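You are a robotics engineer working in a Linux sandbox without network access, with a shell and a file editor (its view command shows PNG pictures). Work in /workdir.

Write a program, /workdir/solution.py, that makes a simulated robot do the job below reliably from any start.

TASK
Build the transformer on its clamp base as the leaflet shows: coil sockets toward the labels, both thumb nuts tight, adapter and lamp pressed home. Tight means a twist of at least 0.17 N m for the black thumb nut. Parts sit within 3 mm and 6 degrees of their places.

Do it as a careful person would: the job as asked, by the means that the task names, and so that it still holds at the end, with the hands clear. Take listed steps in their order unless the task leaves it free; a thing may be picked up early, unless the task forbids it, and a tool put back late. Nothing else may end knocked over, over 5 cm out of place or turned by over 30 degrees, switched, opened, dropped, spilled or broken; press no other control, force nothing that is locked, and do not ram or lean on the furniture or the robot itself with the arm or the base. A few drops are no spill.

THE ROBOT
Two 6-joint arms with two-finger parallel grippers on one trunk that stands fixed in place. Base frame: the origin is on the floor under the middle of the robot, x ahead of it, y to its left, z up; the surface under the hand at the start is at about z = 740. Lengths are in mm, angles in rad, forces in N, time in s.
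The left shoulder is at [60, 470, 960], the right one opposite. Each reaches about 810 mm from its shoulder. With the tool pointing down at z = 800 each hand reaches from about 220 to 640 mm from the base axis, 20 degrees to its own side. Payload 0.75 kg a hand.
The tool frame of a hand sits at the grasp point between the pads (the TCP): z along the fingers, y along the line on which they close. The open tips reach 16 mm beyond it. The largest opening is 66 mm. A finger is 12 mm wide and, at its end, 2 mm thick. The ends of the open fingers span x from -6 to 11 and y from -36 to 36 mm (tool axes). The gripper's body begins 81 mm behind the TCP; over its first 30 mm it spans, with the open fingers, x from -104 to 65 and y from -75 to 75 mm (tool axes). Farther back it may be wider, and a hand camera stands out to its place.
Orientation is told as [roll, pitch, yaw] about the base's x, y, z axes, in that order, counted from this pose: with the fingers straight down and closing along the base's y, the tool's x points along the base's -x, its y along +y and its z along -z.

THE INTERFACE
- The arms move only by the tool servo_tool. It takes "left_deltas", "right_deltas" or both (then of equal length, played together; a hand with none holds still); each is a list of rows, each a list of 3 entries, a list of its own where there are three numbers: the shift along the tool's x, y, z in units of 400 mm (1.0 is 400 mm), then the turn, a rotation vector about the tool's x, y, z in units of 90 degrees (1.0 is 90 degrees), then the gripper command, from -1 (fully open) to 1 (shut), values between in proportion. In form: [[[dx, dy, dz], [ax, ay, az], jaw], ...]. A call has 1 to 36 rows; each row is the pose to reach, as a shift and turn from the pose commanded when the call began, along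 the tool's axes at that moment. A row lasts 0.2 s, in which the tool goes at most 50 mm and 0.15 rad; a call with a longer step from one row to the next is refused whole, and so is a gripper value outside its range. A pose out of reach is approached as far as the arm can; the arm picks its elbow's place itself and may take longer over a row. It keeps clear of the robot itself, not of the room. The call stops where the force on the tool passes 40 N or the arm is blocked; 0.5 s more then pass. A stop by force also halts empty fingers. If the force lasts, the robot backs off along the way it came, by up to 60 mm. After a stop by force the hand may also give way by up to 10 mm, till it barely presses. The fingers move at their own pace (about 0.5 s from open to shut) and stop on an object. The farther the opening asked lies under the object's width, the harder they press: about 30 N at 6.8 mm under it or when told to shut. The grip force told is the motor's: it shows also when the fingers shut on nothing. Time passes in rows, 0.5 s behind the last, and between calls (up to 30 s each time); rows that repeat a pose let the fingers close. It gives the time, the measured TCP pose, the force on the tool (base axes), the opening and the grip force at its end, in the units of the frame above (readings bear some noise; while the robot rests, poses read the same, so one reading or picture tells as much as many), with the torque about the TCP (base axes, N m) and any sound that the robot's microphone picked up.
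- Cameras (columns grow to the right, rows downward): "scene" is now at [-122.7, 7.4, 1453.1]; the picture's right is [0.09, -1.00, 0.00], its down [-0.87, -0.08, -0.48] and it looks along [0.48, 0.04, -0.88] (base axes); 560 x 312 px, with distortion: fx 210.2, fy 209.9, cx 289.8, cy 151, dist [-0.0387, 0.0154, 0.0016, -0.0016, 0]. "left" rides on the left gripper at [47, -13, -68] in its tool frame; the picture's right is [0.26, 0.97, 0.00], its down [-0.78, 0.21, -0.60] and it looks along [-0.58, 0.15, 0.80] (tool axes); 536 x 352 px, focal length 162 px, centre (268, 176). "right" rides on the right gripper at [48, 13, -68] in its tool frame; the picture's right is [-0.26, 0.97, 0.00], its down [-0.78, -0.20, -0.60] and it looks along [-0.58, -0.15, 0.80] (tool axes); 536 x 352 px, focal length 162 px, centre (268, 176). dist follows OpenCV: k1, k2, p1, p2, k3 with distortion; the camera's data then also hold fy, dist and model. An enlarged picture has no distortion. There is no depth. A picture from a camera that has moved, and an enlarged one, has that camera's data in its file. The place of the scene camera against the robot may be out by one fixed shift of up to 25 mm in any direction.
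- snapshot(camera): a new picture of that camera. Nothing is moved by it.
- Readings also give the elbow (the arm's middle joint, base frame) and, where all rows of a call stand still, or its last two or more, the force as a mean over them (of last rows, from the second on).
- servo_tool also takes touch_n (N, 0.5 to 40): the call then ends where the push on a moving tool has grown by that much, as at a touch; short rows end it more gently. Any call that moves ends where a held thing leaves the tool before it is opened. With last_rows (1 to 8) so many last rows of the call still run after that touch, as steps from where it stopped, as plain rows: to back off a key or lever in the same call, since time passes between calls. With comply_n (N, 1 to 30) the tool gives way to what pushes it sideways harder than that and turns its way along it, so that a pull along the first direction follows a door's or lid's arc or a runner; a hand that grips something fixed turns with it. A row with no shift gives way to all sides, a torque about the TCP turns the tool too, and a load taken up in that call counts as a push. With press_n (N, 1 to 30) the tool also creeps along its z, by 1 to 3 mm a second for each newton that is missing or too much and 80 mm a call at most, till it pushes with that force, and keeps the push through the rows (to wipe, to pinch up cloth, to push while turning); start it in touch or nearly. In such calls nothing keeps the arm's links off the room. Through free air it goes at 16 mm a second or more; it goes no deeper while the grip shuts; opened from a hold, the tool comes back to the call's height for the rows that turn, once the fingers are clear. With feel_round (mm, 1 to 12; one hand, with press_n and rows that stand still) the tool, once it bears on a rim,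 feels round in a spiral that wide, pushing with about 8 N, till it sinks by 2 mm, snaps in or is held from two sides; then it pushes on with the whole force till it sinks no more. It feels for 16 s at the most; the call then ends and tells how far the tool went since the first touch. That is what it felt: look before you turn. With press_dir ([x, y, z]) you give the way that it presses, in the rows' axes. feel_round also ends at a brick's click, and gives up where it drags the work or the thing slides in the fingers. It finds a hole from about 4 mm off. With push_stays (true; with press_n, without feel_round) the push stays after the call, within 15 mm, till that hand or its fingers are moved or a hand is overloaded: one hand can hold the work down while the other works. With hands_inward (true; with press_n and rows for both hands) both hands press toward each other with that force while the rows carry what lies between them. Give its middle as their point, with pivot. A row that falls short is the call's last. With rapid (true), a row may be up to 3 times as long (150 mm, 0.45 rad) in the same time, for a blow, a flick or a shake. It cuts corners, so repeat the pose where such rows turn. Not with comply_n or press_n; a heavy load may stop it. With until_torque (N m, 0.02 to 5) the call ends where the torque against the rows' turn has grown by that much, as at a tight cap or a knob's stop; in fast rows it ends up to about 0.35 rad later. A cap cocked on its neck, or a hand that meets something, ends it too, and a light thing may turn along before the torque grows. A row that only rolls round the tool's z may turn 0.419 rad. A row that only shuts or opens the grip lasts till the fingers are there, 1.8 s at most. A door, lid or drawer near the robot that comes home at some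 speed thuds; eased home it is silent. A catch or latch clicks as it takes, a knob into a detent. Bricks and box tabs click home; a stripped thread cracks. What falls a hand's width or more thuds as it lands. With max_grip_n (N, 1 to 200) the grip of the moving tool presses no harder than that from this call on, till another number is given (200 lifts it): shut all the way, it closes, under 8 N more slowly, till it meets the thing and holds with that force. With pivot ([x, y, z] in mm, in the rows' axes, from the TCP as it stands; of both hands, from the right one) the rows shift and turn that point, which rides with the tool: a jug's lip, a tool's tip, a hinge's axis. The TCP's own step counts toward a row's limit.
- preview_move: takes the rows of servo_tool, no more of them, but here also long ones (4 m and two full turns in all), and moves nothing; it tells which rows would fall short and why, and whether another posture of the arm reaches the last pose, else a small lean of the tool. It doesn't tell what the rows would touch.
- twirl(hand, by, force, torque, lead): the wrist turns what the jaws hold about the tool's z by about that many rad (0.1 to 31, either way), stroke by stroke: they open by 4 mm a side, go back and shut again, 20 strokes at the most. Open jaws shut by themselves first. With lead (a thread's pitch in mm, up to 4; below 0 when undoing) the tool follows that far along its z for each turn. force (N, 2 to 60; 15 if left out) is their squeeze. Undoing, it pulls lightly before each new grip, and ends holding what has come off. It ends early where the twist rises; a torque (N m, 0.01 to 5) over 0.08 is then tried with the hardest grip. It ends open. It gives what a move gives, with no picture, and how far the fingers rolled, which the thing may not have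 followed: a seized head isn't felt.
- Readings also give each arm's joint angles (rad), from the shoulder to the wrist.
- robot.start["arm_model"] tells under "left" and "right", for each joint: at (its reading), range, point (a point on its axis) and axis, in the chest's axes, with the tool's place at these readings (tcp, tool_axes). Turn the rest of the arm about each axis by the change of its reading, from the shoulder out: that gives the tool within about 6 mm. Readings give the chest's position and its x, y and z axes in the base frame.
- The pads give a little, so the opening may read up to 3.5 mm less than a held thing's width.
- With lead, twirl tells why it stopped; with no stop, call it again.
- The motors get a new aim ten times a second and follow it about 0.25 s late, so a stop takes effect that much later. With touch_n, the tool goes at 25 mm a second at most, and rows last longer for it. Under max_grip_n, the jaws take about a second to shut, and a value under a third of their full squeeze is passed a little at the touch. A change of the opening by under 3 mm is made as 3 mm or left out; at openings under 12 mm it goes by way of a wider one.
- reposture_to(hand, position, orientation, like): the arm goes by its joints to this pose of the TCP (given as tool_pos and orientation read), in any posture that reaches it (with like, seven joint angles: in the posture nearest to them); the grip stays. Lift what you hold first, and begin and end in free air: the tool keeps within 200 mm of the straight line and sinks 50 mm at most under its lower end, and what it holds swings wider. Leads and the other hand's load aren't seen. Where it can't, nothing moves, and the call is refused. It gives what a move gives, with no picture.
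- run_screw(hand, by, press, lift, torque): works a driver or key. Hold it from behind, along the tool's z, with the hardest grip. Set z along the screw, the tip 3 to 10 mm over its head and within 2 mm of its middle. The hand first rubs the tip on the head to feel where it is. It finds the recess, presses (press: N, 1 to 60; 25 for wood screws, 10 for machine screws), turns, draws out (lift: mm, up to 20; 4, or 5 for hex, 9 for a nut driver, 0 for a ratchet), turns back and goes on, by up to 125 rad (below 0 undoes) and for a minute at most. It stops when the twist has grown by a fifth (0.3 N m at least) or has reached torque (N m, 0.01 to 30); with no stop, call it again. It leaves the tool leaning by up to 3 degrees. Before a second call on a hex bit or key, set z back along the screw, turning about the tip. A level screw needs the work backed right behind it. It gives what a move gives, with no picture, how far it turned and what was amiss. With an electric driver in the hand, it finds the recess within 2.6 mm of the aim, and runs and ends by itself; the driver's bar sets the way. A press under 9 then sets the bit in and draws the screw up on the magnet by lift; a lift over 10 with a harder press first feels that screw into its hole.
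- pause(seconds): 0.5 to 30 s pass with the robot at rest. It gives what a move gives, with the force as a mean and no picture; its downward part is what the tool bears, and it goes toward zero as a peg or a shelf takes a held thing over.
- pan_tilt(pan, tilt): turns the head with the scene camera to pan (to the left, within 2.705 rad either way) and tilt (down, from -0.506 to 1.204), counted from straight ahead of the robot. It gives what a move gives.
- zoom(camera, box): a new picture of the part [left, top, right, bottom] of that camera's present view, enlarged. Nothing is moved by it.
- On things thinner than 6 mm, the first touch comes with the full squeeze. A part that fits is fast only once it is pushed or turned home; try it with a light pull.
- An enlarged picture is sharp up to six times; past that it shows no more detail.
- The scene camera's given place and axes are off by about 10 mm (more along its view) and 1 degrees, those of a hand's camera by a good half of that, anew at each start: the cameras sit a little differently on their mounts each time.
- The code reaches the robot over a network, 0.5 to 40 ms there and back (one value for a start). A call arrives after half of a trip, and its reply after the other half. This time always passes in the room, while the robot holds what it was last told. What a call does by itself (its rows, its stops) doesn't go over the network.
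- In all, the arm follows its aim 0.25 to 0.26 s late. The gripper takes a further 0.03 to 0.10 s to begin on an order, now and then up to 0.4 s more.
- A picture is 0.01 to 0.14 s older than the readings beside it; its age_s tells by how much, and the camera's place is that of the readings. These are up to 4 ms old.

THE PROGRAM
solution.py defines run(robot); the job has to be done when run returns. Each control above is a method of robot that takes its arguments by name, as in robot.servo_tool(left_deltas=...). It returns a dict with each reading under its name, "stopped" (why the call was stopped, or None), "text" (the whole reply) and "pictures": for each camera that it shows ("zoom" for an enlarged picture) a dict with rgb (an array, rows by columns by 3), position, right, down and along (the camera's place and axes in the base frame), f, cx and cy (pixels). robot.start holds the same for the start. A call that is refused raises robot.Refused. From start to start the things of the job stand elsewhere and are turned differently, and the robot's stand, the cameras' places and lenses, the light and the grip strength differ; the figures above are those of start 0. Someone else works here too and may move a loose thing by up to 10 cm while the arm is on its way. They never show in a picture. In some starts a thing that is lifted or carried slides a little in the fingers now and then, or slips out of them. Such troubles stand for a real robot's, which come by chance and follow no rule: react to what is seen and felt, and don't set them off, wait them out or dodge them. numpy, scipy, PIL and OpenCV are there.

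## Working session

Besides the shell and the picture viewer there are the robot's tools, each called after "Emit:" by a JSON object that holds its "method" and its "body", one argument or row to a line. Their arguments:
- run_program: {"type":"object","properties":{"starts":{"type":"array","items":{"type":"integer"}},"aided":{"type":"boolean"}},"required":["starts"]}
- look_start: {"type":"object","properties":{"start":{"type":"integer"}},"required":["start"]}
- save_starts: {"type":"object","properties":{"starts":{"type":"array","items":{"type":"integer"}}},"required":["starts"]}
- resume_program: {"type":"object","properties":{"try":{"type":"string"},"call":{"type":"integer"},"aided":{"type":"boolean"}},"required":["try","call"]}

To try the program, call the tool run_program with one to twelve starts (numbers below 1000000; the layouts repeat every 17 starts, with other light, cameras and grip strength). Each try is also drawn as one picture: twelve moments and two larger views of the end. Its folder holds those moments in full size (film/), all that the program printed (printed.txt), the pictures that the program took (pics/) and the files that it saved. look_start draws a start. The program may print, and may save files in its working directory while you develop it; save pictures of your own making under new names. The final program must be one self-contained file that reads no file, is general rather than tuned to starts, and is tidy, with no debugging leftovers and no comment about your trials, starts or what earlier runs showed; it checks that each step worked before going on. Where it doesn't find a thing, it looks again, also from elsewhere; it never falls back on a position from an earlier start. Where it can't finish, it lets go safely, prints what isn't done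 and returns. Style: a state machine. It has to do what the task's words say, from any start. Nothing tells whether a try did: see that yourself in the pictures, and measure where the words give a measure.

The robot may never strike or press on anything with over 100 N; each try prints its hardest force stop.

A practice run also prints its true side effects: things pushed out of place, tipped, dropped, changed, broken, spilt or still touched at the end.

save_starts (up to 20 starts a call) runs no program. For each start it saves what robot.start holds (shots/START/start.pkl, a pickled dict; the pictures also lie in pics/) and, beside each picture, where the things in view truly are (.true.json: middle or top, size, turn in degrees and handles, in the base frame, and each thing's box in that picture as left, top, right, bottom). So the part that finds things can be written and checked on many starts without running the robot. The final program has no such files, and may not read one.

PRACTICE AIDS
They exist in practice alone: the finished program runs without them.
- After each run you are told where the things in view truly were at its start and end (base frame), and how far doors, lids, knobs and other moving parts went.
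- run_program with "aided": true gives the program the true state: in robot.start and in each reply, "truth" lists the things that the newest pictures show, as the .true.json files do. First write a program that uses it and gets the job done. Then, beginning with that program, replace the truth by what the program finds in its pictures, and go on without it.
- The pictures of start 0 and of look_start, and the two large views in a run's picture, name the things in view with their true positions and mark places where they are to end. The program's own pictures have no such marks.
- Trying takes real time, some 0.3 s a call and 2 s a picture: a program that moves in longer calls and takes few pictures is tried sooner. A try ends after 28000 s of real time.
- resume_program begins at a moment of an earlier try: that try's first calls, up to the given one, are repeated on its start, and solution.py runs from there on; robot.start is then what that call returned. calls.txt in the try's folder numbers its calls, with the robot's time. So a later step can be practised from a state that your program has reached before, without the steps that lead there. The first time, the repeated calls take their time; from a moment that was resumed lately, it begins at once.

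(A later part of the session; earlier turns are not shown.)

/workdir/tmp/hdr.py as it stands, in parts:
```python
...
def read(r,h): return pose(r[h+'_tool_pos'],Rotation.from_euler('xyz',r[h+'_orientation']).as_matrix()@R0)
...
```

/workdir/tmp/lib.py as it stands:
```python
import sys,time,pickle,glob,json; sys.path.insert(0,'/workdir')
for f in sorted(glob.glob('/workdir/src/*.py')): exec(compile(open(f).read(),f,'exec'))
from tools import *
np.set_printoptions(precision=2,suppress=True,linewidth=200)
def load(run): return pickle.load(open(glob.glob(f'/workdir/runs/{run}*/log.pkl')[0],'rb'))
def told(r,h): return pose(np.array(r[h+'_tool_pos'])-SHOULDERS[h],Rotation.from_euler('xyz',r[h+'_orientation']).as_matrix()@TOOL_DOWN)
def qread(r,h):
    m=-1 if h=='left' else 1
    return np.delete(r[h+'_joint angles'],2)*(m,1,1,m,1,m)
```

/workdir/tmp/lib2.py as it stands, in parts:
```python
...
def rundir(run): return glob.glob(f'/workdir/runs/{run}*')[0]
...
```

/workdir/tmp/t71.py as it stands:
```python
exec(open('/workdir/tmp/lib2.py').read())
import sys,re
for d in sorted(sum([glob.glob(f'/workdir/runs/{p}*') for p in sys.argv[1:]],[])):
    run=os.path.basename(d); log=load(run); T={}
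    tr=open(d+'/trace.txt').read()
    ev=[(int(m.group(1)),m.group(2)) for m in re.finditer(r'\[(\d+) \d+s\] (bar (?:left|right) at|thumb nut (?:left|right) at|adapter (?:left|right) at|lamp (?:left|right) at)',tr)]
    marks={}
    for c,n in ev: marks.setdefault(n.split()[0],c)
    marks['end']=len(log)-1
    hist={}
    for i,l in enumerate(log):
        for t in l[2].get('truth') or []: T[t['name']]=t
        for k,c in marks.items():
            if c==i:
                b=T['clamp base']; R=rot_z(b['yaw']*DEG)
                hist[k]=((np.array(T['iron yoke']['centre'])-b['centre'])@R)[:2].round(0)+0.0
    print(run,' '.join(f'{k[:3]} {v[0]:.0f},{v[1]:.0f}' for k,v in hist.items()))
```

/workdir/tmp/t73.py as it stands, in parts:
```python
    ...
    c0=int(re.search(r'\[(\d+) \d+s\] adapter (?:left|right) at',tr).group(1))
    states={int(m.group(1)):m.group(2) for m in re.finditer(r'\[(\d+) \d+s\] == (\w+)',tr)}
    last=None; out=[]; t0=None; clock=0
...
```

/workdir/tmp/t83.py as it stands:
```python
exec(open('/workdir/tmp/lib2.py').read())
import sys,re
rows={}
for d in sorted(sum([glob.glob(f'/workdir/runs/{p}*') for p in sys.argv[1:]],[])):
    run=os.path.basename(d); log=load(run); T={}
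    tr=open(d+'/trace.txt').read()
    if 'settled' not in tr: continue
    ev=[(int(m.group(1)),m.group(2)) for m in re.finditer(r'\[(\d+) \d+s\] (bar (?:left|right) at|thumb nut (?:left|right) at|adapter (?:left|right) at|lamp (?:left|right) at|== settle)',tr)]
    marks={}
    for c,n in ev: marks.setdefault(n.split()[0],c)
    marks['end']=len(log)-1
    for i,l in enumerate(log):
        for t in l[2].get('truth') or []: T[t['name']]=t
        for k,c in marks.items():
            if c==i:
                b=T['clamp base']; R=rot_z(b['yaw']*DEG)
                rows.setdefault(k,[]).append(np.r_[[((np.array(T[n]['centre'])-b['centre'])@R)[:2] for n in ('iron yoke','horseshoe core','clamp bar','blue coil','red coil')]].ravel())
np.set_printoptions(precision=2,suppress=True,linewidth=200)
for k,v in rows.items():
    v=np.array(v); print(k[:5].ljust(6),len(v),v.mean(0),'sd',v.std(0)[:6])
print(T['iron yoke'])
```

Emit:
{"method": "run_program", "body": {
  "starts": [166,167,170,173,174,175,176,177,178,179,180,188],
  "aided": true
}}

```text
start 166: the program ran to its end; ended at 1022 s after 896 calls; force stops 0; side effects: none; picture: runs/062_start166/film.png
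truly, at the start (base frame, mm): horseshoe core middle [450.0, 265.0, 784.0], turned -90.0 degrees; iron yoke middle [314.0, 242.0, 759.0], turned 110.0 degrees; clamp bar middle [522.0, 265.0, 764.0], turned -90.0 degrees; blue coil middle [417.0, -158.0, 771.0], turned 5.0 degrees; red coil middle [541.0, -272.0, 767.0], turned 150.0 degrees; black thumb nut middle [626.0, -100.0, 747.0], turned -115.0 degrees; black thumb nut middle [345.0, -170.0, 756.0], turned 90.0 degrees; coax adapter middle [389.0, -257.0, 750.0], turned -173.0 degrees; white lamp module middle [489.0, -115.0, 757.0], turned 109.0 degrees; clamp base middle [445.0, 70.0, 813.0], turned -90.0 degrees; transformer kit board middle [435.0, 70.0, 754.0], turned -90.0 degrees; transformer leaflet middle [737.0, 191.0, 873.0], turned -102.0 degrees
truly, at the end (base frame, mm): horseshoe core middle [444.0, 70.0, 798.0], turned 90.0 degrees; iron yoke middle [442.0, 69.0, 843.0], turned -90.0 degrees; clamp bar middle [444.0, 70.0, 858.0], turned -90.0 degrees; blue coil middle [431.0, 105.0, 805.0], turned -90.0 degrees; red coil middle [431.0, 34.0, 805.0], turned -88.0 degrees; black thumb nut middle [443.0, 152.0, 871.0], turned 147.0 degrees; black thumb nut middle [444.0, -12.0, 871.0], turned -162.0 degrees; coax adapter middle [407.0, 105.0, 815.0], turned 90.0 degrees; white lamp module middle [407.0, 33.0, 817.0], turned 92.0 degrees; orange resistor module middle [528.0, 598.0, 767.0], turned -90.0 degrees; brown resistor module middle [529.0, 643.0, 767.0], turned -90.0 degrees; link module middle [579.0, 598.0, 767.0], turned -90.0 degrees; transistor module middle [529.0, 688.0, 767.0], turned -90.0 degrees
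adapter: it does not go down
The transformer is built.

start 167: the program ran to its end; ended at 801 s after 737 calls; force stops 0; side effects: none; picture: runs/062_start167/film.png
truly, at the start (base frame, mm): horseshoe core middle [305.0, 121.0, 784.0], turned -93.0 degrees; iron yoke middle [598.0, 86.0, 750.0], turned -94.0 degrees; clamp bar middle [522.0, 165.0, 764.0], turned -90.0 degrees; blue coil middle [432.0, -280.0, 771.0], turned -90.0 degrees; red coil middle [589.0, -309.0, 768.0], turned 56.0 degrees; black thumb nut middle [304.0, -27.0, 756.0], turned -132.0 degrees; black thumb nut middle [345.0, -270.0, 756.0], turned 90.0 degrees; coax adapter middle [475.0, -353.0, 754.0], turned 137.0 degrees; white lamp module middle [289.0, -279.0, 754.0], turned 126.0 degrees; clamp base middle [445.0, -30.0, 813.0], turned -90.0 degrees; transformer kit board middle [435.0, -30.0, 754.0], turned -90.0 degrees; transformer leaflet middle [727.0, 92.0, 873.0], turned -89.0 degrees
truly, at the end (base frame, mm): horseshoe core middle [444.0, -29.0, 798.0], turned -90.0 degrees; iron yoke middle [445.0, -29.0, 843.0], turned -90.0 degrees; clamp bar middle [443.0, -29.0, 858.0], turned -90.0 degrees; blue coil middle [431.0, 6.0, 805.0], turned -90.0 degrees; red coil middle [431.0, -65.0, 805.0], turned -89.0 degrees; black thumb nut middle [443.0, 53.0, 871.0], turned -162.0 degrees; black thumb nut middle [444.0, -111.0, 871.0], turned 104.0 degrees; coax adapter middle [407.0, 6.0, 815.0], turned 90.0 degrees; white lamp module middle [407.0, -66.0, 817.0], turned 91.0 degrees; orange resistor module middle [528.0, 498.0, 767.0], turned -90.0 degrees; brown resistor module middle [529.0, 543.0, 767.0], turned -90.0 degrees; transistor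 module middle [529.0, 588.0, 767.0], turned -90.0 degrees; link module middle [579.0, 498.0, 767.0], turned -90.0 degrees; link module middle [580.0, 543.0, 767.0], turned -90.0 degrees; orange resistor module middle [580.0, 588.0, 767.0], turned -90.0 degrees
The transformer is built.

start 170: the program ran to its end; ended at 977 s after 847 calls; force stops 0; side effects: none; picture: runs/062_start170/film.png
truly, at the start (base frame, mm): horseshoe core middle [450.0, 265.0, 784.0], turned -90.0 degrees; iron yoke middle [334.0, 255.0, 759.0], turned 29.0 degrees; clamp bar middle [522.0, 265.0, 764.0], turned -90.0 degrees; blue coil middle [432.0, -180.0, 771.0], turned -90.0 degrees; red coil middle [437.0, -98.0, 771.0], turned 81.0 degrees; black thumb nut middle [324.0, -232.0, 756.0], turned 83.0 degrees; black thumb nut middle [345.0, -170.0, 756.0], turned 90.0 degrees; coax adapter middle [478.0, -247.0, 755.0], turned -67.0 degrees; white lamp module middle [302.0, -26.0, 757.0], turned 141.0 degrees; clamp base middle [445.0, 70.0, 813.0], turned -90.0 degrees; transformer kit board middle [435.0, 70.0, 754.0], turned -90.0 degrees
truly, at the end (base frame, mm): horseshoe core middle [443.0, 71.0, 798.0], turned 91.0 degrees; iron yoke middle [441.0, 71.0, 843.0], turned -89.0 degrees; clamp bar middle [443.0, 72.0, 858.0], turned -90.0 degrees; blue coil middle [430.0, 106.0, 805.0], turned -90.0 degrees; red coil middle [431.0, 36.0, 805.0], turned -89.0 degrees; black thumb nut middle [444.0, -11.0, 871.0], turned -73.0 degrees; black thumb nut middle [443.0, 153.0, 871.0], turned 29.0 degrees; coax adapter middle [406.0, 107.0, 815.0], turned 90.0 degrees; white lamp module middle [406.0, 36.0, 817.0], turned 91.0 degrees; orange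 resistor module middle [528.0, 598.0, 767.0], turned -90.0 degrees; brown resistor module middle [529.0, 643.0, 767.0], turned -90.0 degrees; link module middle [579.0, 598.0, 767.0], turned -90.0 degrees; transistor module middle [529.0, 688.0, 767.0], turned -90.0 degrees; link module middle [580.0, 643.0, 767.0], turned -90.0 degrees
The transformer is built.

start 173: the program ran to its end; ended at 978 s after 888 calls; force stops 0; side effects: none; picture: runs/062_start173/film.png
truly, at the start (base frame, mm): horseshoe core middle [613.0, -40.0, 750.0], turned -87.0 degrees; iron yoke middle [408.0, 176.0, 759.0], turned 161.0 degrees; clamp bar middle [522.0, 165.0, 764.0], turned -90.0 degrees; blue coil middle [432.0, -280.0, 771.0], turned -90.0 degrees; red coil middle [655.0, -188.0, 762.0], turned -157.0 degrees; black thumb nut middle [272.0, -159.0, 747.0], turned 11.0 degrees; black thumb nut middle [345.0, -270.0, 756.0], turned 90.0 degrees; coax adapter middle [370.0, -336.0, 757.0], turned -126.0 degrees; white lamp module middle [559.0, -206.0, 757.0], turned 77.0 degrees; clamp base middle [445.0, -30.0, 813.0], turned -90.0 degrees; transformer kit board middle [435.0, -30.0, 754.0], turned -90.0 degrees; transformer leaflet middle [752.0, 125.0, 873.0], turned -86.0 degrees
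truly, at the end (base frame, mm): horseshoe core middle [443.0, -29.0, 798.0], turned -90.0 degrees; iron yoke middle [444.0, -29.0, 843.0], turned -90.0 degrees; clamp bar middle [444.0, -29.0, 858.0], turned -90.0 degrees; blue coil middle [431.0, 7.0, 805.0], turned -90.0 degrees; red coil middle [431.0, -64.0, 805.0], turned -90.0 degrees; black thumb nut middle [443.0, 53.0, 871.0], turned -159.0 degrees; black thumb nut middle [443.0, -111.0, 871.0], turned -52.0 degrees; coax adapter middle [406.0, 6.0, 815.0], turned 90.0 degrees; white lamp module middle [407.0, -65.0, 817.0], turned 90.0 degrees; orange resistor module middle [528.0, 498.0, 767.0], turned -90.0 degrees; brown resistor module middle [529.0, 543.0, 767.0], turned -90.0 degrees; transistor module middle [529.0, 588.0, 767.0], turned -90.0 degrees; link module middle [579.0, 498.0, 767.0], turned -90.0 degrees; link module middle [580.0, 543.0, 767.0], turned -90.0 degrees; orange resistor module middle [580.0, 588.0, 767.0], turned -90.0 degrees
blue coil: the right arm was stopped: stopped in row 6 (right hand): the held thing left the tool; the commanded pose is now the measured one
bar: the left arm was stopped: stopped in row 6 (left hand): the held thing left the tool; the commanded pose is now the measured one
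The transformer is built.

start 174: the program ran to its end; ended at 1079 s after 956 calls; force stops 0; side effects: none; picture: runs/062_start174/film.png
truly, at the start (base frame, mm): horseshoe core middle [617.0, 148.0, 750.0], turned 93.0 degrees; iron yoke middle [412.0, 285.0, 759.0], turned -108.0 degrees; clamp bar middle [522.0, 265.0, 764.0], turned -90.0 degrees; blue coil middle [432.0, -180.0, 771.0], turned -90.0 degrees; red coil middle [432.0, -95.0, 771.0], turned -90.0 degrees; black thumb nut middle [636.0, -120.0, 747.0], turned -30.0 degrees; black thumb nut middle [345.0, -170.0, 756.0], turned 90.0 degrees; coax adapter middle [461.0, -257.0, 753.0], turned -151.0 degrees; white lamp module middle [608.0, -199.0, 748.0], turned 150.0 degrees; clamp base middle [445.0, 70.0, 813.0], turned -90.0 degrees; transformer kit board middle [435.0, 70.0, 754.0], turned -90.0 degrees
truly, at the end (base frame, mm): horseshoe core middle [443.0, 70.0, 798.0], turned 90.0 degrees; iron yoke middle [442.0, 69.0, 843.0], turned -90.0 degrees; clamp bar middle [443.0, 70.0, 858.0], turned 90.0 degrees; blue coil middle [430.0, 105.0, 805.0], turned -90.0 degrees; red coil middle [430.0, 34.0, 805.0], turned -89.0 degrees; black thumb nut middle [443.0, 152.0, 871.0], turned -163.0 degrees; black thumb nut middle [444.0, -12.0, 871.0], turned -161.0 degrees; coax adapter middle [406.0, 106.0, 815.0], turned 90.0 degrees; white lamp module middle [406.0, 33.0, 817.0], turned 91.0 degrees; orange resistor module middle [528.0, 598.0, 767.0], turned -90.0 degrees; brown resistor module middle [529.0, 643.0, 767.0], turned -90.0 degrees; link module middle [579.0, 598.0, 767.0], turned -90.0 degrees; transistor module middle [529.0, 688.0, 767.0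], turned -90.0 degrees; link module middle [580.0, 643.0, 767.0], turned -90.0 degrees
The transformer is built.

start 175: the program ran to its end; ended at 882 s after 816 calls; force stops 1, the hardest at 40 N; side effects: none; picture: runs/062_start175/film.png
truly, at the start (base frame, mm): horseshoe core middle [400.0, 315.0, 784.0], turned -90.0 degrees; iron yoke middle [275.0, 347.0, 759.0], turned 105.0 degrees; clamp bar middle [472.0, 315.0, 764.0], turned -90.0 degrees; blue coil middle [382.0, -130.0, 771.0], turned -90.0 degrees; red coil middle [382.0, -45.0, 771.0], turned -90.0 degrees; black thumb nut middle [504.0, -50.0, 756.0], turned 75.0 degrees; black thumb nut middle [295.0, -120.0, 756.0], turned 90.0 degrees; coax adapter middle [398.0, -233.0, 748.0], turned 82.0 degrees; white lamp module middle [450.0, -51.0, 757.0], turned -47.0 degrees; clamp base middle [395.0, 120.0, 813.0], turned -90.0 degrees; transformer kit board middle [385.0, 120.0, 754.0], turned -90.0 degrees; transformer leaflet middle [659.0, 282.0, 873.0], turned -84.0 degrees; blue cloth middle [714.0, -175.0, 763.0], its own corners [[737.0, -133.0, 741.0], [785.0, -245.0, 746.0], [607.0, -210.0, 741.0], [656.0, -51.0, 747.0]], 20% lying open; orange resistor module middle [478.0, 648.0, 767.0], turned -90.0 degrees
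truly, at the end (base frame, mm): horseshoe core middle [393.0, 121.0, 798.0], turned -90.0 degrees; iron yoke middle [392.0, 122.0, 843.0], turned 89.0 degrees; clamp bar middle [394.0, 121.0, 858.0], turned -90.0 degrees; blue coil middle [381.0, 157.0, 805.0], turned -92.0 degrees; red coil middle [380.0, 87.0, 805.0], turned -92.0 degrees; black thumb nut middle [394.0, 203.0, 871.0], turned -9.0 degrees; black thumb nut middle [393.0, 39.0, 871.0], turned -93.0 degrees; coax adapter middle [357.0, 158.0, 815.0], turned 88.0 degrees; white lamp module middle [356.0, 87.0, 817.0], turned 88.0 degrees; orange resistor module middle [478.0, 648.0, 767.0], turned -90.0 degrees; brown resistor module middle [479.0, 693.0, 767.0], turned -90.0 degrees; link module middle [529.0, 648.0, 767.0], turned -90.0 degrees; link module middle [530.0, 693.0, 767.0], turned -90.0 degrees; transistor module middle [479.0, 738.0, 767.0], turned -90.0 degrees; transistor module middle [580.0, 648.0, 767.0], turned -90.0 degrees
The transformer is built.

start 176: the program ran to its end; ended at 1019 s after 882 calls; force stops 0; side effects: none; picture: runs/062_start176/film.png
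truly, at the start (base frame, mm): horseshoe core middle [431.0, 292.0, 784.0], turned 91.0 degrees; iron yoke middle [326.0, 249.0, 759.0], turned 22.0 degrees; clamp bar middle [522.0, 265.0, 764.0], turned -90.0 degrees; blue coil middle [433.0, -180.0, 771.0], turned -90.0 degrees; red coil middle [480.0, -93.0, 771.0], turned 178.0 degrees; black thumb nut middle [298.0, -295.0, 747.0], turned 159.0 degrees; black thumb nut middle [335.0, -213.0, 756.0], turned 73.0 degrees; coax adapter middle [509.0, -234.0, 757.0], turned 88.0 degrees; white lamp module middle [593.0, -123.0, 748.0], turned -164.0 degrees; clamp base middle [445.0, 70.0, 813.0], turned -90.0 degrees; transformer kit board middle [435.0, 70.0, 754.0], turned -90.0 degrees; transformer leaflet middle [745.0, 170.0, 873.0], turned -90.0 degrees
truly, at the end (base frame, mm): horseshoe core middle [443.0, 71.0, 798.0], turned -90.0 degrees; iron yoke middle [444.0, 70.0, 843.0], turned 91.0 degrees; clamp bar middle [443.0, 70.0, 858.0], turned 90.0 degrees; blue coil middle [430.0, 107.0, 805.0], turned -90.0 degrees; red coil middle [431.0, 35.0, 805.0], turned -89.0 degrees; black thumb nut middle [444.0, -11.0, 871.0], turned 3.0 degrees; black thumb nut middle [443.0, 153.0, 871.0], turned -47.0 degrees; coax adapter middle [406.0, 107.0, 815.0], turned 90.0 degrees; white lamp module middle [407.0, 35.0, 817.0], turned 91.0 degrees; orange resistor module middle [528.0, 598.0, 767.0], turned -90.0 degrees; brown resistor module middle [528.0, 643.0, 767.0], turned -90.0 degrees; link module middle [579.0, 598.0, 767.0], turned -90.0 degrees; transistor module middle [528.0, 688.0, 767.0], turned -90.0 degrees
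The transformer is built.

start 177: the program ran to its end; ended at 1051 s after 955 calls; force stops 0; side effects: none; picture: runs/062_start177/film.png
truly, at the start (base frame, mm): horseshoe core middle [324.0, 245.0, 784.0], turned -14.0 degrees; iron yoke middle [273.0, 64.0, 750.0], turned 95.0 degrees; clamp bar middle [522.0, 265.0, 764.0], turned -90.0 degrees; blue coil middle [441.0, -156.0, 771.0], turned 86.0 degrees; red coil middle [432.0, -95.0, 771.0], turned -90.0 degrees; black thumb nut middle [569.0, -143.0, 756.0], turned 105.0 degrees; black thumb nut middle [345.0, -170.0, 756.0], turned 90.0 degrees; coax adapter middle [475.0, -288.0, 748.0], turned 170.0 degrees; white lamp module middle [602.0, -246.0, 748.0], turned 177.0 degrees; clamp base middle [445.0, 70.0, 813.0], turned -90.0 degrees; transformer kit board middle [435.0, 70.0, 754.0], turned -90.0 degrees; transformer leaflet middle [715.0, 203.0, 873.0], turned -83.0 degrees
truly, at the end (base frame, mm): horseshoe core middle [444.0, 69.0, 798.0], turned -90.0 degrees; iron yoke middle [446.0, 69.0, 843.0], turned -90.0 degrees; clamp bar middle [444.0, 70.0, 858.0], turned 90.0 degrees; blue coil middle [432.0, 105.0, 805.0], turned -90.0 degrees; red coil middle [432.0, 35.0, 805.0], turned -90.0 degrees; black thumb nut middle [444.0, 152.0, 871.0], turned -41.0 degrees; black thumb nut middle [444.0, -12.0, 871.0], turned -75.0 degrees; coax adapter middle [407.0, 105.0, 815.0], turned 90.0 degrees; white lamp module middle [407.0, 35.0, 817.0], turned 90.0 degrees; orange resistor module middle [528.0, 598.0, 767.0], turned -90.0 degrees; brown resistor module middle [529.0, 643.0, 767.0], turned -90.0 degrees; link module middle [579.0, 598.0, 767.0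], turned -90.0 degrees; transistor module middle [529.0, 688.0, 767.0], turned -90.0 degrees; link module middle [580.0, 643.0, 767.0], turned -90.0 degrees
blue coil: it is not where it was
yoke: the left arm was stopped: stopped in row 6 (left hand): the held thing left the tool; the commanded pose is now the measured one
bar: the left arm was stopped: stopped in row 6 (left hand): the held thing left the tool; the commanded pose is now the measured one
The transformer is built.

start 178: the program ran to its end; ended at 1017 s after 867 calls; force stops 0; side effects: none; picture: runs/062_start178/film.png
truly, at the start (base frame, mm): horseshoe core middle [452.0, 256.0, 784.0], turned 8.0 degrees; iron yoke middle [301.0, 202.0, 759.0], turned -106.0 degrees; clamp bar middle [522.0, 265.0, 764.0], turned -90.0 degrees; blue coil middle [412.0, -173.0, 771.0], turned 105.0 degrees; red coil middle [432.0, -95.0, 771.0], turned -90.0 degrees; black thumb nut middle [567.0, -92.0, 756.0], turned -164.0 degrees; black thumb nut middle [345.0, -170.0, 756.0], turned 90.0 degrees; coax adapter middle [461.0, -276.0, 748.0], turned -95.0 degrees; white lamp module middle [578.0, 51.0, 755.0], turned 2.0 degrees; clamp base middle [445.0, 70.0, 813.0], turned -90.0 degrees; transformer kit board middle [435.0, 70.0, 754.0], turned -90.0 degrees
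truly, at the end (base frame, mm): horseshoe core middle [445.0, 70.0, 798.0], turned 90.0 degrees; iron yoke middle [443.0, 70.0, 843.0], turned -91.0 degrees; clamp bar middle [445.0, 70.0, 858.0], turned 90.0 degrees; blue coil middle [432.0, 106.0, 805.0], turned -91.0 degrees; red coil middle [432.0, 34.0, 805.0], turned -90.0 degrees; black thumb nut middle [445.0, 152.0, 871.0], turned -105.0 degrees; black thumb nut middle [445.0, -12.0, 871.0], turned -141.0 degrees; coax adapter middle [408.0, 106.0, 815.0], turned 89.0 degrees; white lamp module middle [408.0, 34.0, 817.0], turned 90.0 degrees; orange resistor module middle [528.0, 598.0, 767.0], turned -90.0 degrees; brown resistor module middle [529.0, 643.0, 767.0], turned -90.0 degrees; link module middle [579.0, 598.0, 767.0], turned -90.0 degrees; transistor module middle [529.0, 688.0, 767.0], turned -90.0 degrees; link module middle [580.0, 643.0, 767.0], turned -90.0 degrees
The transformer is built.

start 179: the program ran to its end; ended at 990 s after 877 calls; force stops 0; side effects: none; picture: runs/062_start179/film.png
truly, at the start (base frame, mm): horseshoe core middle [450.0, 265.0, 784.0], turned -90.0 degrees; iron yoke middle [333.0, 288.0, 759.0], turned -32.0 degrees; clamp bar middle [522.0, 265.0, 764.0], turned -90.0 degrees; blue coil middle [432.0, -180.0, 771.0], turned -90.0 degrees; red coil middle [608.0, -130.0, 767.0], turned -79.0 degrees; black thumb nut middle [507.0, -92.0, 756.0], turned 82.0 degrees; black thumb nut middle [345.0, -170.0, 756.0], turned 90.0 degrees; coax adapter middle [533.0, -255.0, 751.0], turned -178.0 degrees; white lamp module middle [301.0, -214.0, 757.0], turned -65.0 degrees; clamp base middle [445.0, 70.0, 813.0], turned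 -90.0 degrees; transformer kit board middle [435.0, 70.0, 754.0], turned -90.0 degrees
truly, at the end (base frame, mm): horseshoe core middle [443.0, 71.0, 798.0], turned 90.0 degrees; iron yoke middle [444.0, 71.0, 843.0], turned 91.0 degrees; clamp bar middle [443.0, 72.0, 858.0], turned 90.0 degrees; blue coil middle [431.0, 107.0, 805.0], turned -90.0 degrees; red coil middle [431.0, 35.0, 805.0], turned -89.0 degrees; black thumb nut middle [443.0, 153.0, 871.0], turned 152.0 degrees; black thumb nut middle [444.0, -11.0, 871.0], turned -174.0 degrees; coax adapter middle [406.0, 107.0, 815.0], turned 90.0 degrees; white lamp module middle [407.0, 35.0, 817.0], turned 91.0 degrees; orange resistor module middle [528.0, 598.0, 767.0], turned -90.0 degrees; brown resistor module middle [529.0, 643.0, 767.0], turned -90.0 degrees; link module middle [579.0, 598.0, 767.0], turned -90.0 degrees; transistor module middle [529.0, 688.0, 767.0], turned -90.0 degrees; link module middle [580.0, 643.0, 767.0], turned -90.0 degrees
The transformer is built.

start 180: the program ran to its end; ended at 1012 s after 943 calls; force stops 0; side effects: none; picture: runs/062_start180/film.png
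truly, at the start (base frame, mm): horseshoe core middle [634.0, 253.0, 775.0], turned 89.0 degrees; iron yoke middle [490.0, 316.0, 759.0], turned 33.0 degrees; clamp bar middle [572.0, 315.0, 764.0], turned -90.0 degrees; blue coil middle [476.0, -127.0, 771.0], turned 2.0 degrees; red coil middle [482.0, -45.0, 771.0], turned -90.0 degrees; black thumb nut middle [365.0, -62.0, 756.0], turned 45.0 degrees; black thumb nut middle [407.0, -110.0, 756.0], turned -18.0 degrees; coax adapter middle [490.0, -188.0, 757.0], turned 165.0 degrees; white lamp module middle [633.0, -94.0, 754.0], turned -20.0 degrees; clamp base middle [495.0, 120.0, 813.0], turned -90.0 degrees; transformer kit board middle [485.0, 120.0, 754.0], turned -90.0 degrees
truly, at the end (base frame, mm): horseshoe core middle [490.0, 122.0, 798.0], turned 89.0 degrees; iron yoke middle [492.0, 122.0, 843.0], turned -90.0 degrees; clamp bar middle [490.0, 121.0, 858.0], turned -91.0 degrees; blue coil middle [478.0, 157.0, 805.0], turned -92.0 degrees; red coil middle [477.0, 88.0, 805.0], turned -91.0 degrees; black thumb nut middle [491.0, 203.0, 871.0], turned -4.0 degrees; black thumb nut middle [489.0, 39.0, 871.0], turned 34.0 degrees; coax adapter middle [454.0, 158.0, 815.0], turned 88.0 degrees; white lamp module middle [453.0, 88.0, 817.0], turned 89.0 degrees
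The transformer is built.

start 188: the program ran to its end; ended at 848 s after 761 calls; force stops 0; side effects: none; picture: runs/062_start188/film.png
truly, at the start (base frame, mm): horseshoe core middle [308.0, -2.0, 775.0], turned 85.0 degrees; iron yoke middle [640.0, 185.0, 750.0], turned -91.0 degrees; clamp bar middle [572.0, 215.0, 764.0], turned -90.0 degrees; blue coil middle [482.0, -230.0, 771.0], turned -90.0 degrees; red coil middle [355.0, -307.0, 769.0], turned -31.0 degrees; black thumb nut middle [488.0, -173.0, 756.0], turned -48.0 degrees; black thumb nut middle [395.0, -220.0, 756.0], turned 90.0 degrees; coax adapter middle [446.0, -328.0, 748.0], turned 158.0 degrees; white lamp module middle [644.0, -246.0, 748.0], turned -44.0 degrees; clamp base middle [495.0, 20.0, 813.0], turned -90.0 degrees; transformer kit board middle [485.0, 20.0, 754.0], turned -90.0 degrees
truly, at the end (base frame, mm): horseshoe core middle [494.0, 20.0, 798.0], turned 90.0 degrees; iron yoke middle [494.0, 19.0, 843.0], turned 90.0 degrees; clamp bar middle [494.0, 20.0, 858.0], turned -90.0 degrees; blue coil middle [481.0, 55.0, 805.0], turned -89.0 degrees; red coil middle [482.0, -15.0, 805.0], turned -89.0 degrees; black thumb nut middle [493.0, 102.0, 871.0], turned -21.0 degrees; black thumb nut middle [494.0, -62.0, 871.0], turned -34.0 degrees; coax adapter middle [457.0, 54.0, 815.0], turned 91.0 degrees; white lamp module middle [457.0, -16.0, 817.0], turned 91.0 degrees; orange resistor module middle [578.0, 548.0, 767.0], turned -90.0 degrees; brown resistor module middle [579.0, 593.0, 767.0], turned -90.0 degrees; transistor module middle [579.0, 638.0, 767.0], turned -90.0 degrees
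The transformer is built.
```

```bash
cd /workdir; python tmp/t71.py 062; python tmp/t83.py 062 | head -6; cat > tmp/t95.py <<'EOF'
exec(open('/workdir/tmp/lib2.py').read())
import sys,re
for run in sys.argv[1:]:
    log=load(run); last=None; T={}
    tr=open(rundir(run)+'/trace.txt').read()
    st=[(int(m.group(1)),m.group(2)) for m in re.finditer(r'\[(\d+) \d+s\] == (\w+)',tr)]
    pa=[(int(m.group(1)),m.group(2)) for m in re.finditer(r'\[(\d+) \d+s\] (\w+)(?: \w+)? (?:left|right) at',tr)]
    s=''
    for i,l in enumerate(log):
        for t in l[2].get('truth') or []: T[t['name']]=t
        if 'iron yoke' in T and abs(T['iron yoke']['centre'][2]-843)<3 and 'clamp base' in T:
            b=T['clamp base']; v=np.array([T[n]['centre'][0]-b['centre'][0] for n in ('iron yoke','horseshoe core','clamp bar')]).clip(-9,9)
            if last is None or abs(v-last)[0]>=1: s+=f" | {i} {[p for c,p in pa if c<i][-1]}.{[p for c,p in st if c<i][-1]} {v.astype(int).tolist()}".replace(', ',','); last=v
    print(run,s)
EOF
python tmp/t95.py 062_start166 062_start170 062_start177 062_start178 062_start180 061_start156; grep -n "force\|stopped" runs/062_start175/trace.txt | head -5; grep -n "push" runs/062_start175/trace.txt
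```

```text
062_start166 bar 1,-1 thu 1,-2 ada 1,-2 lam 1,-2 end 1,-2
062_start167 bar 1,0 thu 1,1 ada 0,1 lam 0,1 end 0,2
062_start170 bar 0,-2 thu 1,-3 ada 0,-2 lam 0,-3 end 0,-2
062_start173 bar 0,0 thu 0,0 ada 0,0 lam 0,-1 end 0,1
062_start174 bar 1,0 thu 1,0 ada 1,0 lam 1,-2 end 1,-1
062_start175 bar 0,-1 thu 0,-2 ada -1,-3 lam 0,-3 end -1,-1
062_start176 bar 1,0 thu 1,0 ada 1,1 lam 1,-1 end 1,1
062_start177 bar 0,0 thu 0,0 ada 1,0 lam 1,1 end 1,2
062_start178 bar 0,-1 thu 0,-2 ada 1,-3 lam 1,-2 end 0,-2
062_start179 bar 0,0 thu 0,0 ada 0,0 lam 1,-1 end 0,1
062_start180 bar 0,1 thu 0,1 ada -1,1 lam -1,2 end -1,2
062_start188 bar 1,0 thu 1,0 ada 1,-1 lam 1,0 end 1,0
bar    12 [   0.42   -0.33    0.25    0.17 -195.     77.    -34.83  -12.17   35.25  -12.08] sd [0.49 0.75 0.43 0.37 0.   0.  ]
thumb  12 [  0.5   -0.58   0.33   0.17   0.42   0.25 -34.83 -12.17  35.25 -12.  ] sd [0.5  1.26 0.47 0.37 0.64 0.43]
adapt  12 [  0.33  -0.67  -0.     0.42   0.08   0.08 -34.98 -12.13  35.02 -11.95] sd [0.75 1.43 0.58 0.64 0.49 0.28]
lamp   12 [  0.5   -0.92  -0.    -0.     0.08   0.17 -35.4  -12.97  34.93 -12.28] sd [0.65 1.55 0.41 0.57 0.64 0.37]
==     12 [  0.25  -0.83   0.    -0.17  -0.08   0.17 -35.48 -12.89  35.19 -12.79] sd [0.73 2.15 0.41 0.55 0.49 0.37]
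end    12 [  0.25   0.08   0.     0.08  -0.08   0.17 -35.48 -12.55  35.27 -12.37] sd [0.73 1.55 0.41 0.28 0.49 0.37]
062_start166  | 227 yoke.align [0,0,9] | 236 yoke.land [-2,0,9] | 239 yoke.land [-1,0,9] | 283 bar.release [-2,0,1] | 435 thumb.run_down [-3,0,0] | 442 thumb.run_down [-2,1,1] | 676 thumb.tighten [-3,0,0] | 684 thumb.tighten [-2,1,1] | 766 adapter.insert [-3,0,0] | 794 adapter.press [-4,-1,0] | 795 adapter.release [-2,0,0] | 873 lamp.press [-3,0,0] | 881 lamp.press [-4,-1,0] | 894 lamp.settle [-2,0,0]
062_start170  | 258 yoke.align [0,0,9] | 261 yoke.land [1,0,9] | 270 yoke.land [0,0,9] | 276 yoke.land [-1,0,9] | 279 yoke.land [-2,0,9] | 318 bar.insert [-1,0,1] | 324 bar.release [-3,0,0] | 399 thumb.run_down [-2,0,0] | 415 thumb.run_down [-3,0,0] | 431 thumb.run_down [-2,1,0] | 600 thumb.run_down [-3,0,-1] | 637 thumb.tighten [-2,1,0] | 725 adapter.press [-3,0,0] | 777 lamp.align [-2,0,0] | 813 lamp.insert [-1,1,0] | 817 lamp.press [-2,0,0] | 821 lamp.press [-3,0,0] | 846 lamp.settle [-2,0,0]
062_start177  | 281 yoke.land [1,0,9] | 290 yoke.land [0,0,9] | 706 thumb.run_down [1,1,1] | 707 thumb.run_down [0,0,0] | 718 thumb.run_down [1,1,1] | 750 thumb.tighten [0,1,0] | 852 adapter.press [-1,0,0] | 865 adapter.release [1,0,0] | 937 lamp.press [0,0,0] | 942 lamp.release [2,0,0]
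062_start178  | 234 yoke.align [0,0,9] | 252 yoke.land [-1,0,9] | 255 yoke.land [1,0,9] | 261 yoke.land [-1,0,9] | 318 bar.release [-2,0,0] | 459 thumb.run_down [-3,0,0] | 460 thumb.run_down [-2,0,0] | 472 thumb.run_down [-3,0,0] | 765 adapter.press [-4,0,0] | 774 adapter.release [-2,0,0] | 840 lamp.press [-3,0,0] | 852 lamp.press [-4,-1,0] | 865 lamp.settle [-3,-1,0] | 866 lamp.settle [-2,0,0]
062_start180  | 299 yoke.align [-1,1,9] | 302 yoke.align [1,1,9] | 305 yoke.land [2,1,9] | 314 yoke.land [1,1,9] | 611 thumb.run_down [0,0,-1] | 612 thumb.run_down [1,1,0] | 650 thumb.run_down [0,0,0] | 657 thumb.run_down [1,1,0] | 735 thumb.tighten [2,1,0] | 737 thumb.tighten [1,1,0] | 808 adapter.insert [2,1,0] | 812 adapter.press [1,1,0] | 820 adapter.press [0,0,0] | 821 adapter.release [2,1,0] | 911 lamp.press [1,1,0] | 923 lamp.press [0,0,0] | 930 lamp.release [2,0,0]
061_start156  | 239 yoke.align [0,1,9] | 242 yoke.land [1,1,9] | 251 yoke.land [0,0,9] | 260 yoke.land [1,0,9] | 683 thumb.tighten [2,1,1] | 736 adapter.press [1,0,1] | 745 adapter.release [2,1,1] | 812 lamp.press [1,0,1] | 824 lamp.press [0,0,1] | 825 lamp.release [1,0,1] | 836 lamp.settle [2,1,1]
1435:[664 723s]   push 10 [0.3, 1.4, 14.5] None T[ 0. -0.  5.] y180 t1
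1455:[668 725s]   push 16 [1.6, 0.8, 19.7] None T[ 0. -0.  5.] y180 t1
1475:[672 727s]   push 22 [5.4, -5.1, 21.7] None T[ 0. -0.  5.] y180 t1
1531:[696 752s]   push 10 [3.0, -4.3, 10.7] None T[-1. -0.  4.] y179 t2
1551:[700 755s]   push 16 [6.7, -6.3, 14.0] None T[-1. -0.  3.] y179 t2
1571:[704 757s]   push 22 [8.7, -8.9, 18.9] None T[-2. -0.  3.] y179 t2
1591:[708 760s]   push 28 [11.3, -12.4, 19.6] snap T[-2. -2. -1.] y179 t3
1849:[788 842s]   push 10 [-4.0, -13.5, 12.7] None T[ 1. -0.  3.] y180 t0
1871:[792 844s]   push 16 [-2.3, -6.8, 17.7] None T[ 1. -0.  3.] y180 t0
1893:[796 846s]   push 22 [6.7, 16.6, 23.1] None T[ 1. -0.  3.] y180 t1
```

```bash
cd /workdir; for r in 170 178 166; do echo == $r; awk '/\] yoke (left|right) at/{p=1} /\] thumb nut (left|right) at/{if(p)exit} p' runs/062_start$r/trace.txt | grep -E "off seat|released|check |== (land|release)" | cut -c1-150 | sed 's/F \[[^]]*\]//' ; done; grep -n "YOKE = " -A12 src/b_parts.py | head -40
```

```text
== 170
[251 321s]   off seat [-1.2  0.5 14.6  1.3 -1.2 -0.1]  T[-1.  0. 15.] y0 t1
[254 323s]   off seat [ 0.1  0.3  8.9  0.  -0.5 -0.2]  T[1. 0. 9.] y0 t2
[257 324s]   off seat [-0.1  0.3  5.5  0.1  0.2 -0.2]  T[1. 0. 6.] y0 t2
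[260 326s]   off seat [-0.3  0.3  0.2  0.1 -0.1  0.2]  T[0. 0. 1.] y1 t2
[260 326s] == land (468)
[263 327s]   off seat [ 0.7  1.3 -0.6 -0.1 -0.7  0.3]  T[1. 2. 0.] y1 t2
[266 328s]   off seat [ 0.7 -0.2  7.2  0.1  0.4  0.1]  T[ 1. -0.  8.] y1 t2
[269 330s]   off seat [ 0.2 -0.8  2.   0.1 -0.1  0.2]  T[ 1. -2.  3.] y1 t2
[272 331s]   off seat [ 1.2  0.6 -0.1  0.3 -0.9  0.1]  T[3. 0. 1.] y1 t2
[275 333s]   off seat [ 0.4  0.   4.5 -0.3  1.   0. ]  T[ 1. -0.  5.] y1 t2
[278 335s]   off seat [-0.8 -0.7  1.8 -0.2 -0.4  0.2]  T[ 0. -0.  2.] y1 t2
[281 336s]   off seat [-0.2 -0.8 -0.2 -0.1 -0.1  0. ]  T[ 0. -2.  0.] y0 t2
[281 336s] == release (494)
[284 340s]   released [ 0.1 -0.8 -0.2  0.7  0.3  0.1] T[ 0. -2.  0.] y0 t0
[284 340s] == check (498)
[287 345s]   check yoke 0.78 [ 0.1 -0.3 -0.6  1.1 -0.5 -0.6] T[ 0. -2.  0.] y0 t0
[305 367s]   off seat [-0.8  0.7 40.5  0.3  0.1 -0.2]  T[-1.  1. 41.] y0 t2
[308 368s]   off seat [-0.1 -0.1 31.4  0.3  0.2  0.2]  T[ 0.  1. 31.] y0 t2
[311 370s]   off seat [ 0.1 -0.3 29.2  0.2  0.1 -0.2]  T[ 0.  0. 30.] y0 t2
[314 371s]   off seat [-0.5 -0.4 25.3 -0.2 -0.  -0. ]  T[-1.  1. 26.] y0 t3
[317 373s]   off seat [-0.   0.4 19.3 -0.1 -0.2  0.1]  T[ 0.  1. 20.] y0 t2
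[320 375s]   off seat [-0.3  0.4 18.3 -0.  -0.   0.1]  T[ 0.  1. 19.] y0 t2
[323 377s]   off seat [-0.2  0.2  2.9 -0.2  0.1  0.1]  T[0. 1. 4.] y0 t2
[323 377s] == release (548)
[326 380s]   released [-0.5 -0.3  0.1 -0.   0.5 -0. ] T[0. 0. 0.] y0 t0
[326 380s] == check (551)
[329 386s]   check yoke 0.75 [ 0.4 -1.5 -0.5  1.3 -0.1 -0.2] bar 0.74 [-0.5 -0.2 -0.8  1.4  0.1 -0.1] T[0. 0. 0.] y0 t0
== 178
[227 281s]   off seat [-1.4  1.3 15.9  0.3  0.2 -0.1]  T[-1.  2. 16.] y0 t0
[230 283s]   off seat [ 0.1 -0.3  8.6 -0.   0.5  0.2]  T[ 0. -0.  8.] y0 t0
[233 284s]   off seat [ 1.4  0.1  6.9 -0.1 -0.   0.2]  T[ 2. -0.  7.] y0 t0
[236 286s]   off seat [-0.4  0.8  1.5  0.2 -0.2 -0.1]  T[0. 0. 2.] y0 t1
[236 286s] == land (444)
[239 288s]   off seat [-1.4  0.1  0.3  0.2  0.2 -0.1]  T[-1.  0.  0.] y0 t0
[242 289s]   off seat [0.6 1.1 9.9 0.1 1.  0. ]  T[1. 2. 9.] y0 t0
[245 291s]   off seat [ 0.4  0.5  1.2  0.1 -0.6  0.1]  T[1. 0. 1.] y0 t1
[248 292s]   off seat [-0.   0.8  0.8  0.4 -0.6  0.2]  T[0. 0. 1.] y0 t1
[251 294s]   off seat [1.4 0.6 8.7 0.2 1.3 0.3]  T[2. 0. 8.] y0 t1
[254 296s]   off seat [ 0.1 -0.4  2.   0.1 -1.5 -0.2]  T[ 1. -0.  2.] y0 t2
[257 297s]   off seat [ 1.   1.2  0.3  0.4 -0.2 -0.1]  T[2. 2. 0.] y0 t0
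[260 299s]   off seat [ 1.  -0.2  4.  -0.1  1.1 -0.1]  T[ 1. -0.  4.] y0 t1
[263 300s]   off seat [-0.2 -0.1  1.   0.   0.5 -0. ]  T[ 0. -0.  1.] y0 t0
[266 302s]   off seat [-0.4 -0.1 -0.1  0.   0.5  0.1]  T[ 0. -0.  0.] y0 t0
[266 302s] == release (483)
[269 306s]   released [-0.2 -0.1  0.1 -0.5  0.7  0.2] T[ 0. -0.  0.] y0 t0
[269 306s] == check (487)
[272 311s]   check yoke 0.71 [-0.3  0.1 -0.2  0.4  0.  -0.1] T[ 0. -0.  0.] y0 t0
[290 336s]   off seat [ 2.3 -0.3 41.2 -0.5 -0.7  0.2]  T[ 2.  1. 42.] y180 t3
[293 338s]   off seat [-1.6  0.7 33.2 -0.  -0.   0.2]  T[-2.  2. 34.] y180 t3
[296 340s]   off seat [-1.7 -0.3 26.8 -0.2  0.3  0. ]  T[-2.  1. 27.] y180 t3
[299 342s]   off seat [ 3.2  1.7 27.4  0.1 -0.2  0.1]  T[ 3.  3. 29.] y180 t3
[302 344s]   off seat [ 2.5  0.7 23.4  0.5  0.3 -0.2]  T[ 3.  2. 24.] y180 t2
[305 346s]   off seat [-1.  -0.4 26.5 -0.1  0.3 -0.2]  T[-1.  1. 27.] y180 t1
[308 348s]   off seat [-0.7  0.4 25.   0.  -0.1 -0.1]  T[-1.  2. 26.] y180 t1
[311 350s]   off seat [ 0.8 -0.1 18.2 -0.1 -0.1  0. ]  T[ 1.  1. 19.] y180 t1
[314 352s]   off seat [ 0.9 -0.2 15.9 -0.1 -0.   0. ]  T[ 1.  1. 17.] y180 t1
[317 354s]   off seat [ 0.9 -0.3  3.4 -0.   0.1  0.1]  T[1. 1. 4.] y180 t1
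[317 354s] == release (559)
[320 357s]   released [ 0.5 -0.6 -1.  -1.4  0.4  0.2] T[1. 0. 0.] y180 t0
[320 357s] == check (562)
[323 364s]   check yoke 0.73 [-0.2 -1.5 -0.1  1.4 -0.2 -1.4] bar 0.73 [ 0.6 -0.1 -0.7  1.  -0.   0.1] T[1. 0. 0.] y180 t0
== 166
[220 281s]   off seat [-0.1  1.9 15.2  0.7 -0.1  0. ]  T[ 0.  2. 15.] y0 t1
[223 283s]   off seat [-1.   0.3  6.5  0.4  0.1  0. ]  T[-1.  0.  6.] y0 t0
[226 284s]   off seat [ 0.9 -0.1  5.3 -0.  -0.2  0. ]  T[ 2. -0.  5.] y0 t0
[229 286s]   off seat [0.6 1.  0.8 0.1 0.1 0.1]  T[1. 0. 1.] y0 t0
[229 286s] == land (425)
[232 287s]   off seat [ 0.4  0.9 -0.6  0.1  0.7  0.1]  T[1. 0. 0.] y0 t0
[235 288s]   off seat [-0.7 -0.8  4.7 -0.2 -0.4  0. ]  T[ 0. -2.  5.] y0 t1
[238 290s]   off seat [-0.5 -1.4  1.7 -0.3 -0.4  0. ]  T[ 0. -2.  2.] y0 t1
[241 291s]   off seat [ 0.4 -0.6 -0.3 -0.1 -0.1 -0.1]  T[ 1. -0.  0.] y0 t0
[241 291s] == release (441)
[244 295s]   released [ 0.6 -0.4 -0.6 -0.1  1.2  0.2] T[ 1. -0.  0.] y0 t0
[244 295s] == check (445)
[247 302s]   check yoke 0.73 [ 0.7 -0.1 -0.3  1.4  0.5  0.3] T[ 1. -0.  0.] y0 t0
[264 322s]   off seat [ 0.2 -0.6 40.4  0.7  0.3  0. ]  T[ 0. -1. 41.] y0 t0
[267 324s]   off seat [-0.8  0.5 33.1  0.7 -0.1 -0.1]  T[-1.  1. 34.] y0 t1
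[270 325s]   off seat [-0.2 -0.  28.8 -0.  -0.  -0.1]  T[ 0.  0. 30.] y0 t1
[273 327s]   off seat [ 0.7 -0.1 25.7 -0.   0.1 -0.1]  T[ 1.  0. 26.] y0 t2
[276 329s]   off seat [ 0.6  0.6 18.8 -0.  -0.  -0.1]  T[ 1.  1. 20.] y0 t1
[279 331s]   off seat [ 0.8 -0.2 14.3  0.   0.1 -0.1]  T[ 1.  0. 15.] y0 t2
[282 333s]   off seat [-0.1  0.5  2.5  0.1 -0.1 -0. ]  T[0. 1. 3.] y0 t2
[282 333s] == release (499)
[285 336s]   released [ 0.   0.5  0.1 -0.   0.3 -0.1] T[0. 1. 0.] y0 t0
[285 336s] == check (504)
[288 342s]   check yoke 0.74 [-0.1 -1.6  0.7 -1.5 -0.3 -0.3] bar 0.72 [-0.4  0.5 -0.8  1.4 -0.2 -0.3] T[0. 1. 0.] y0 t0
```

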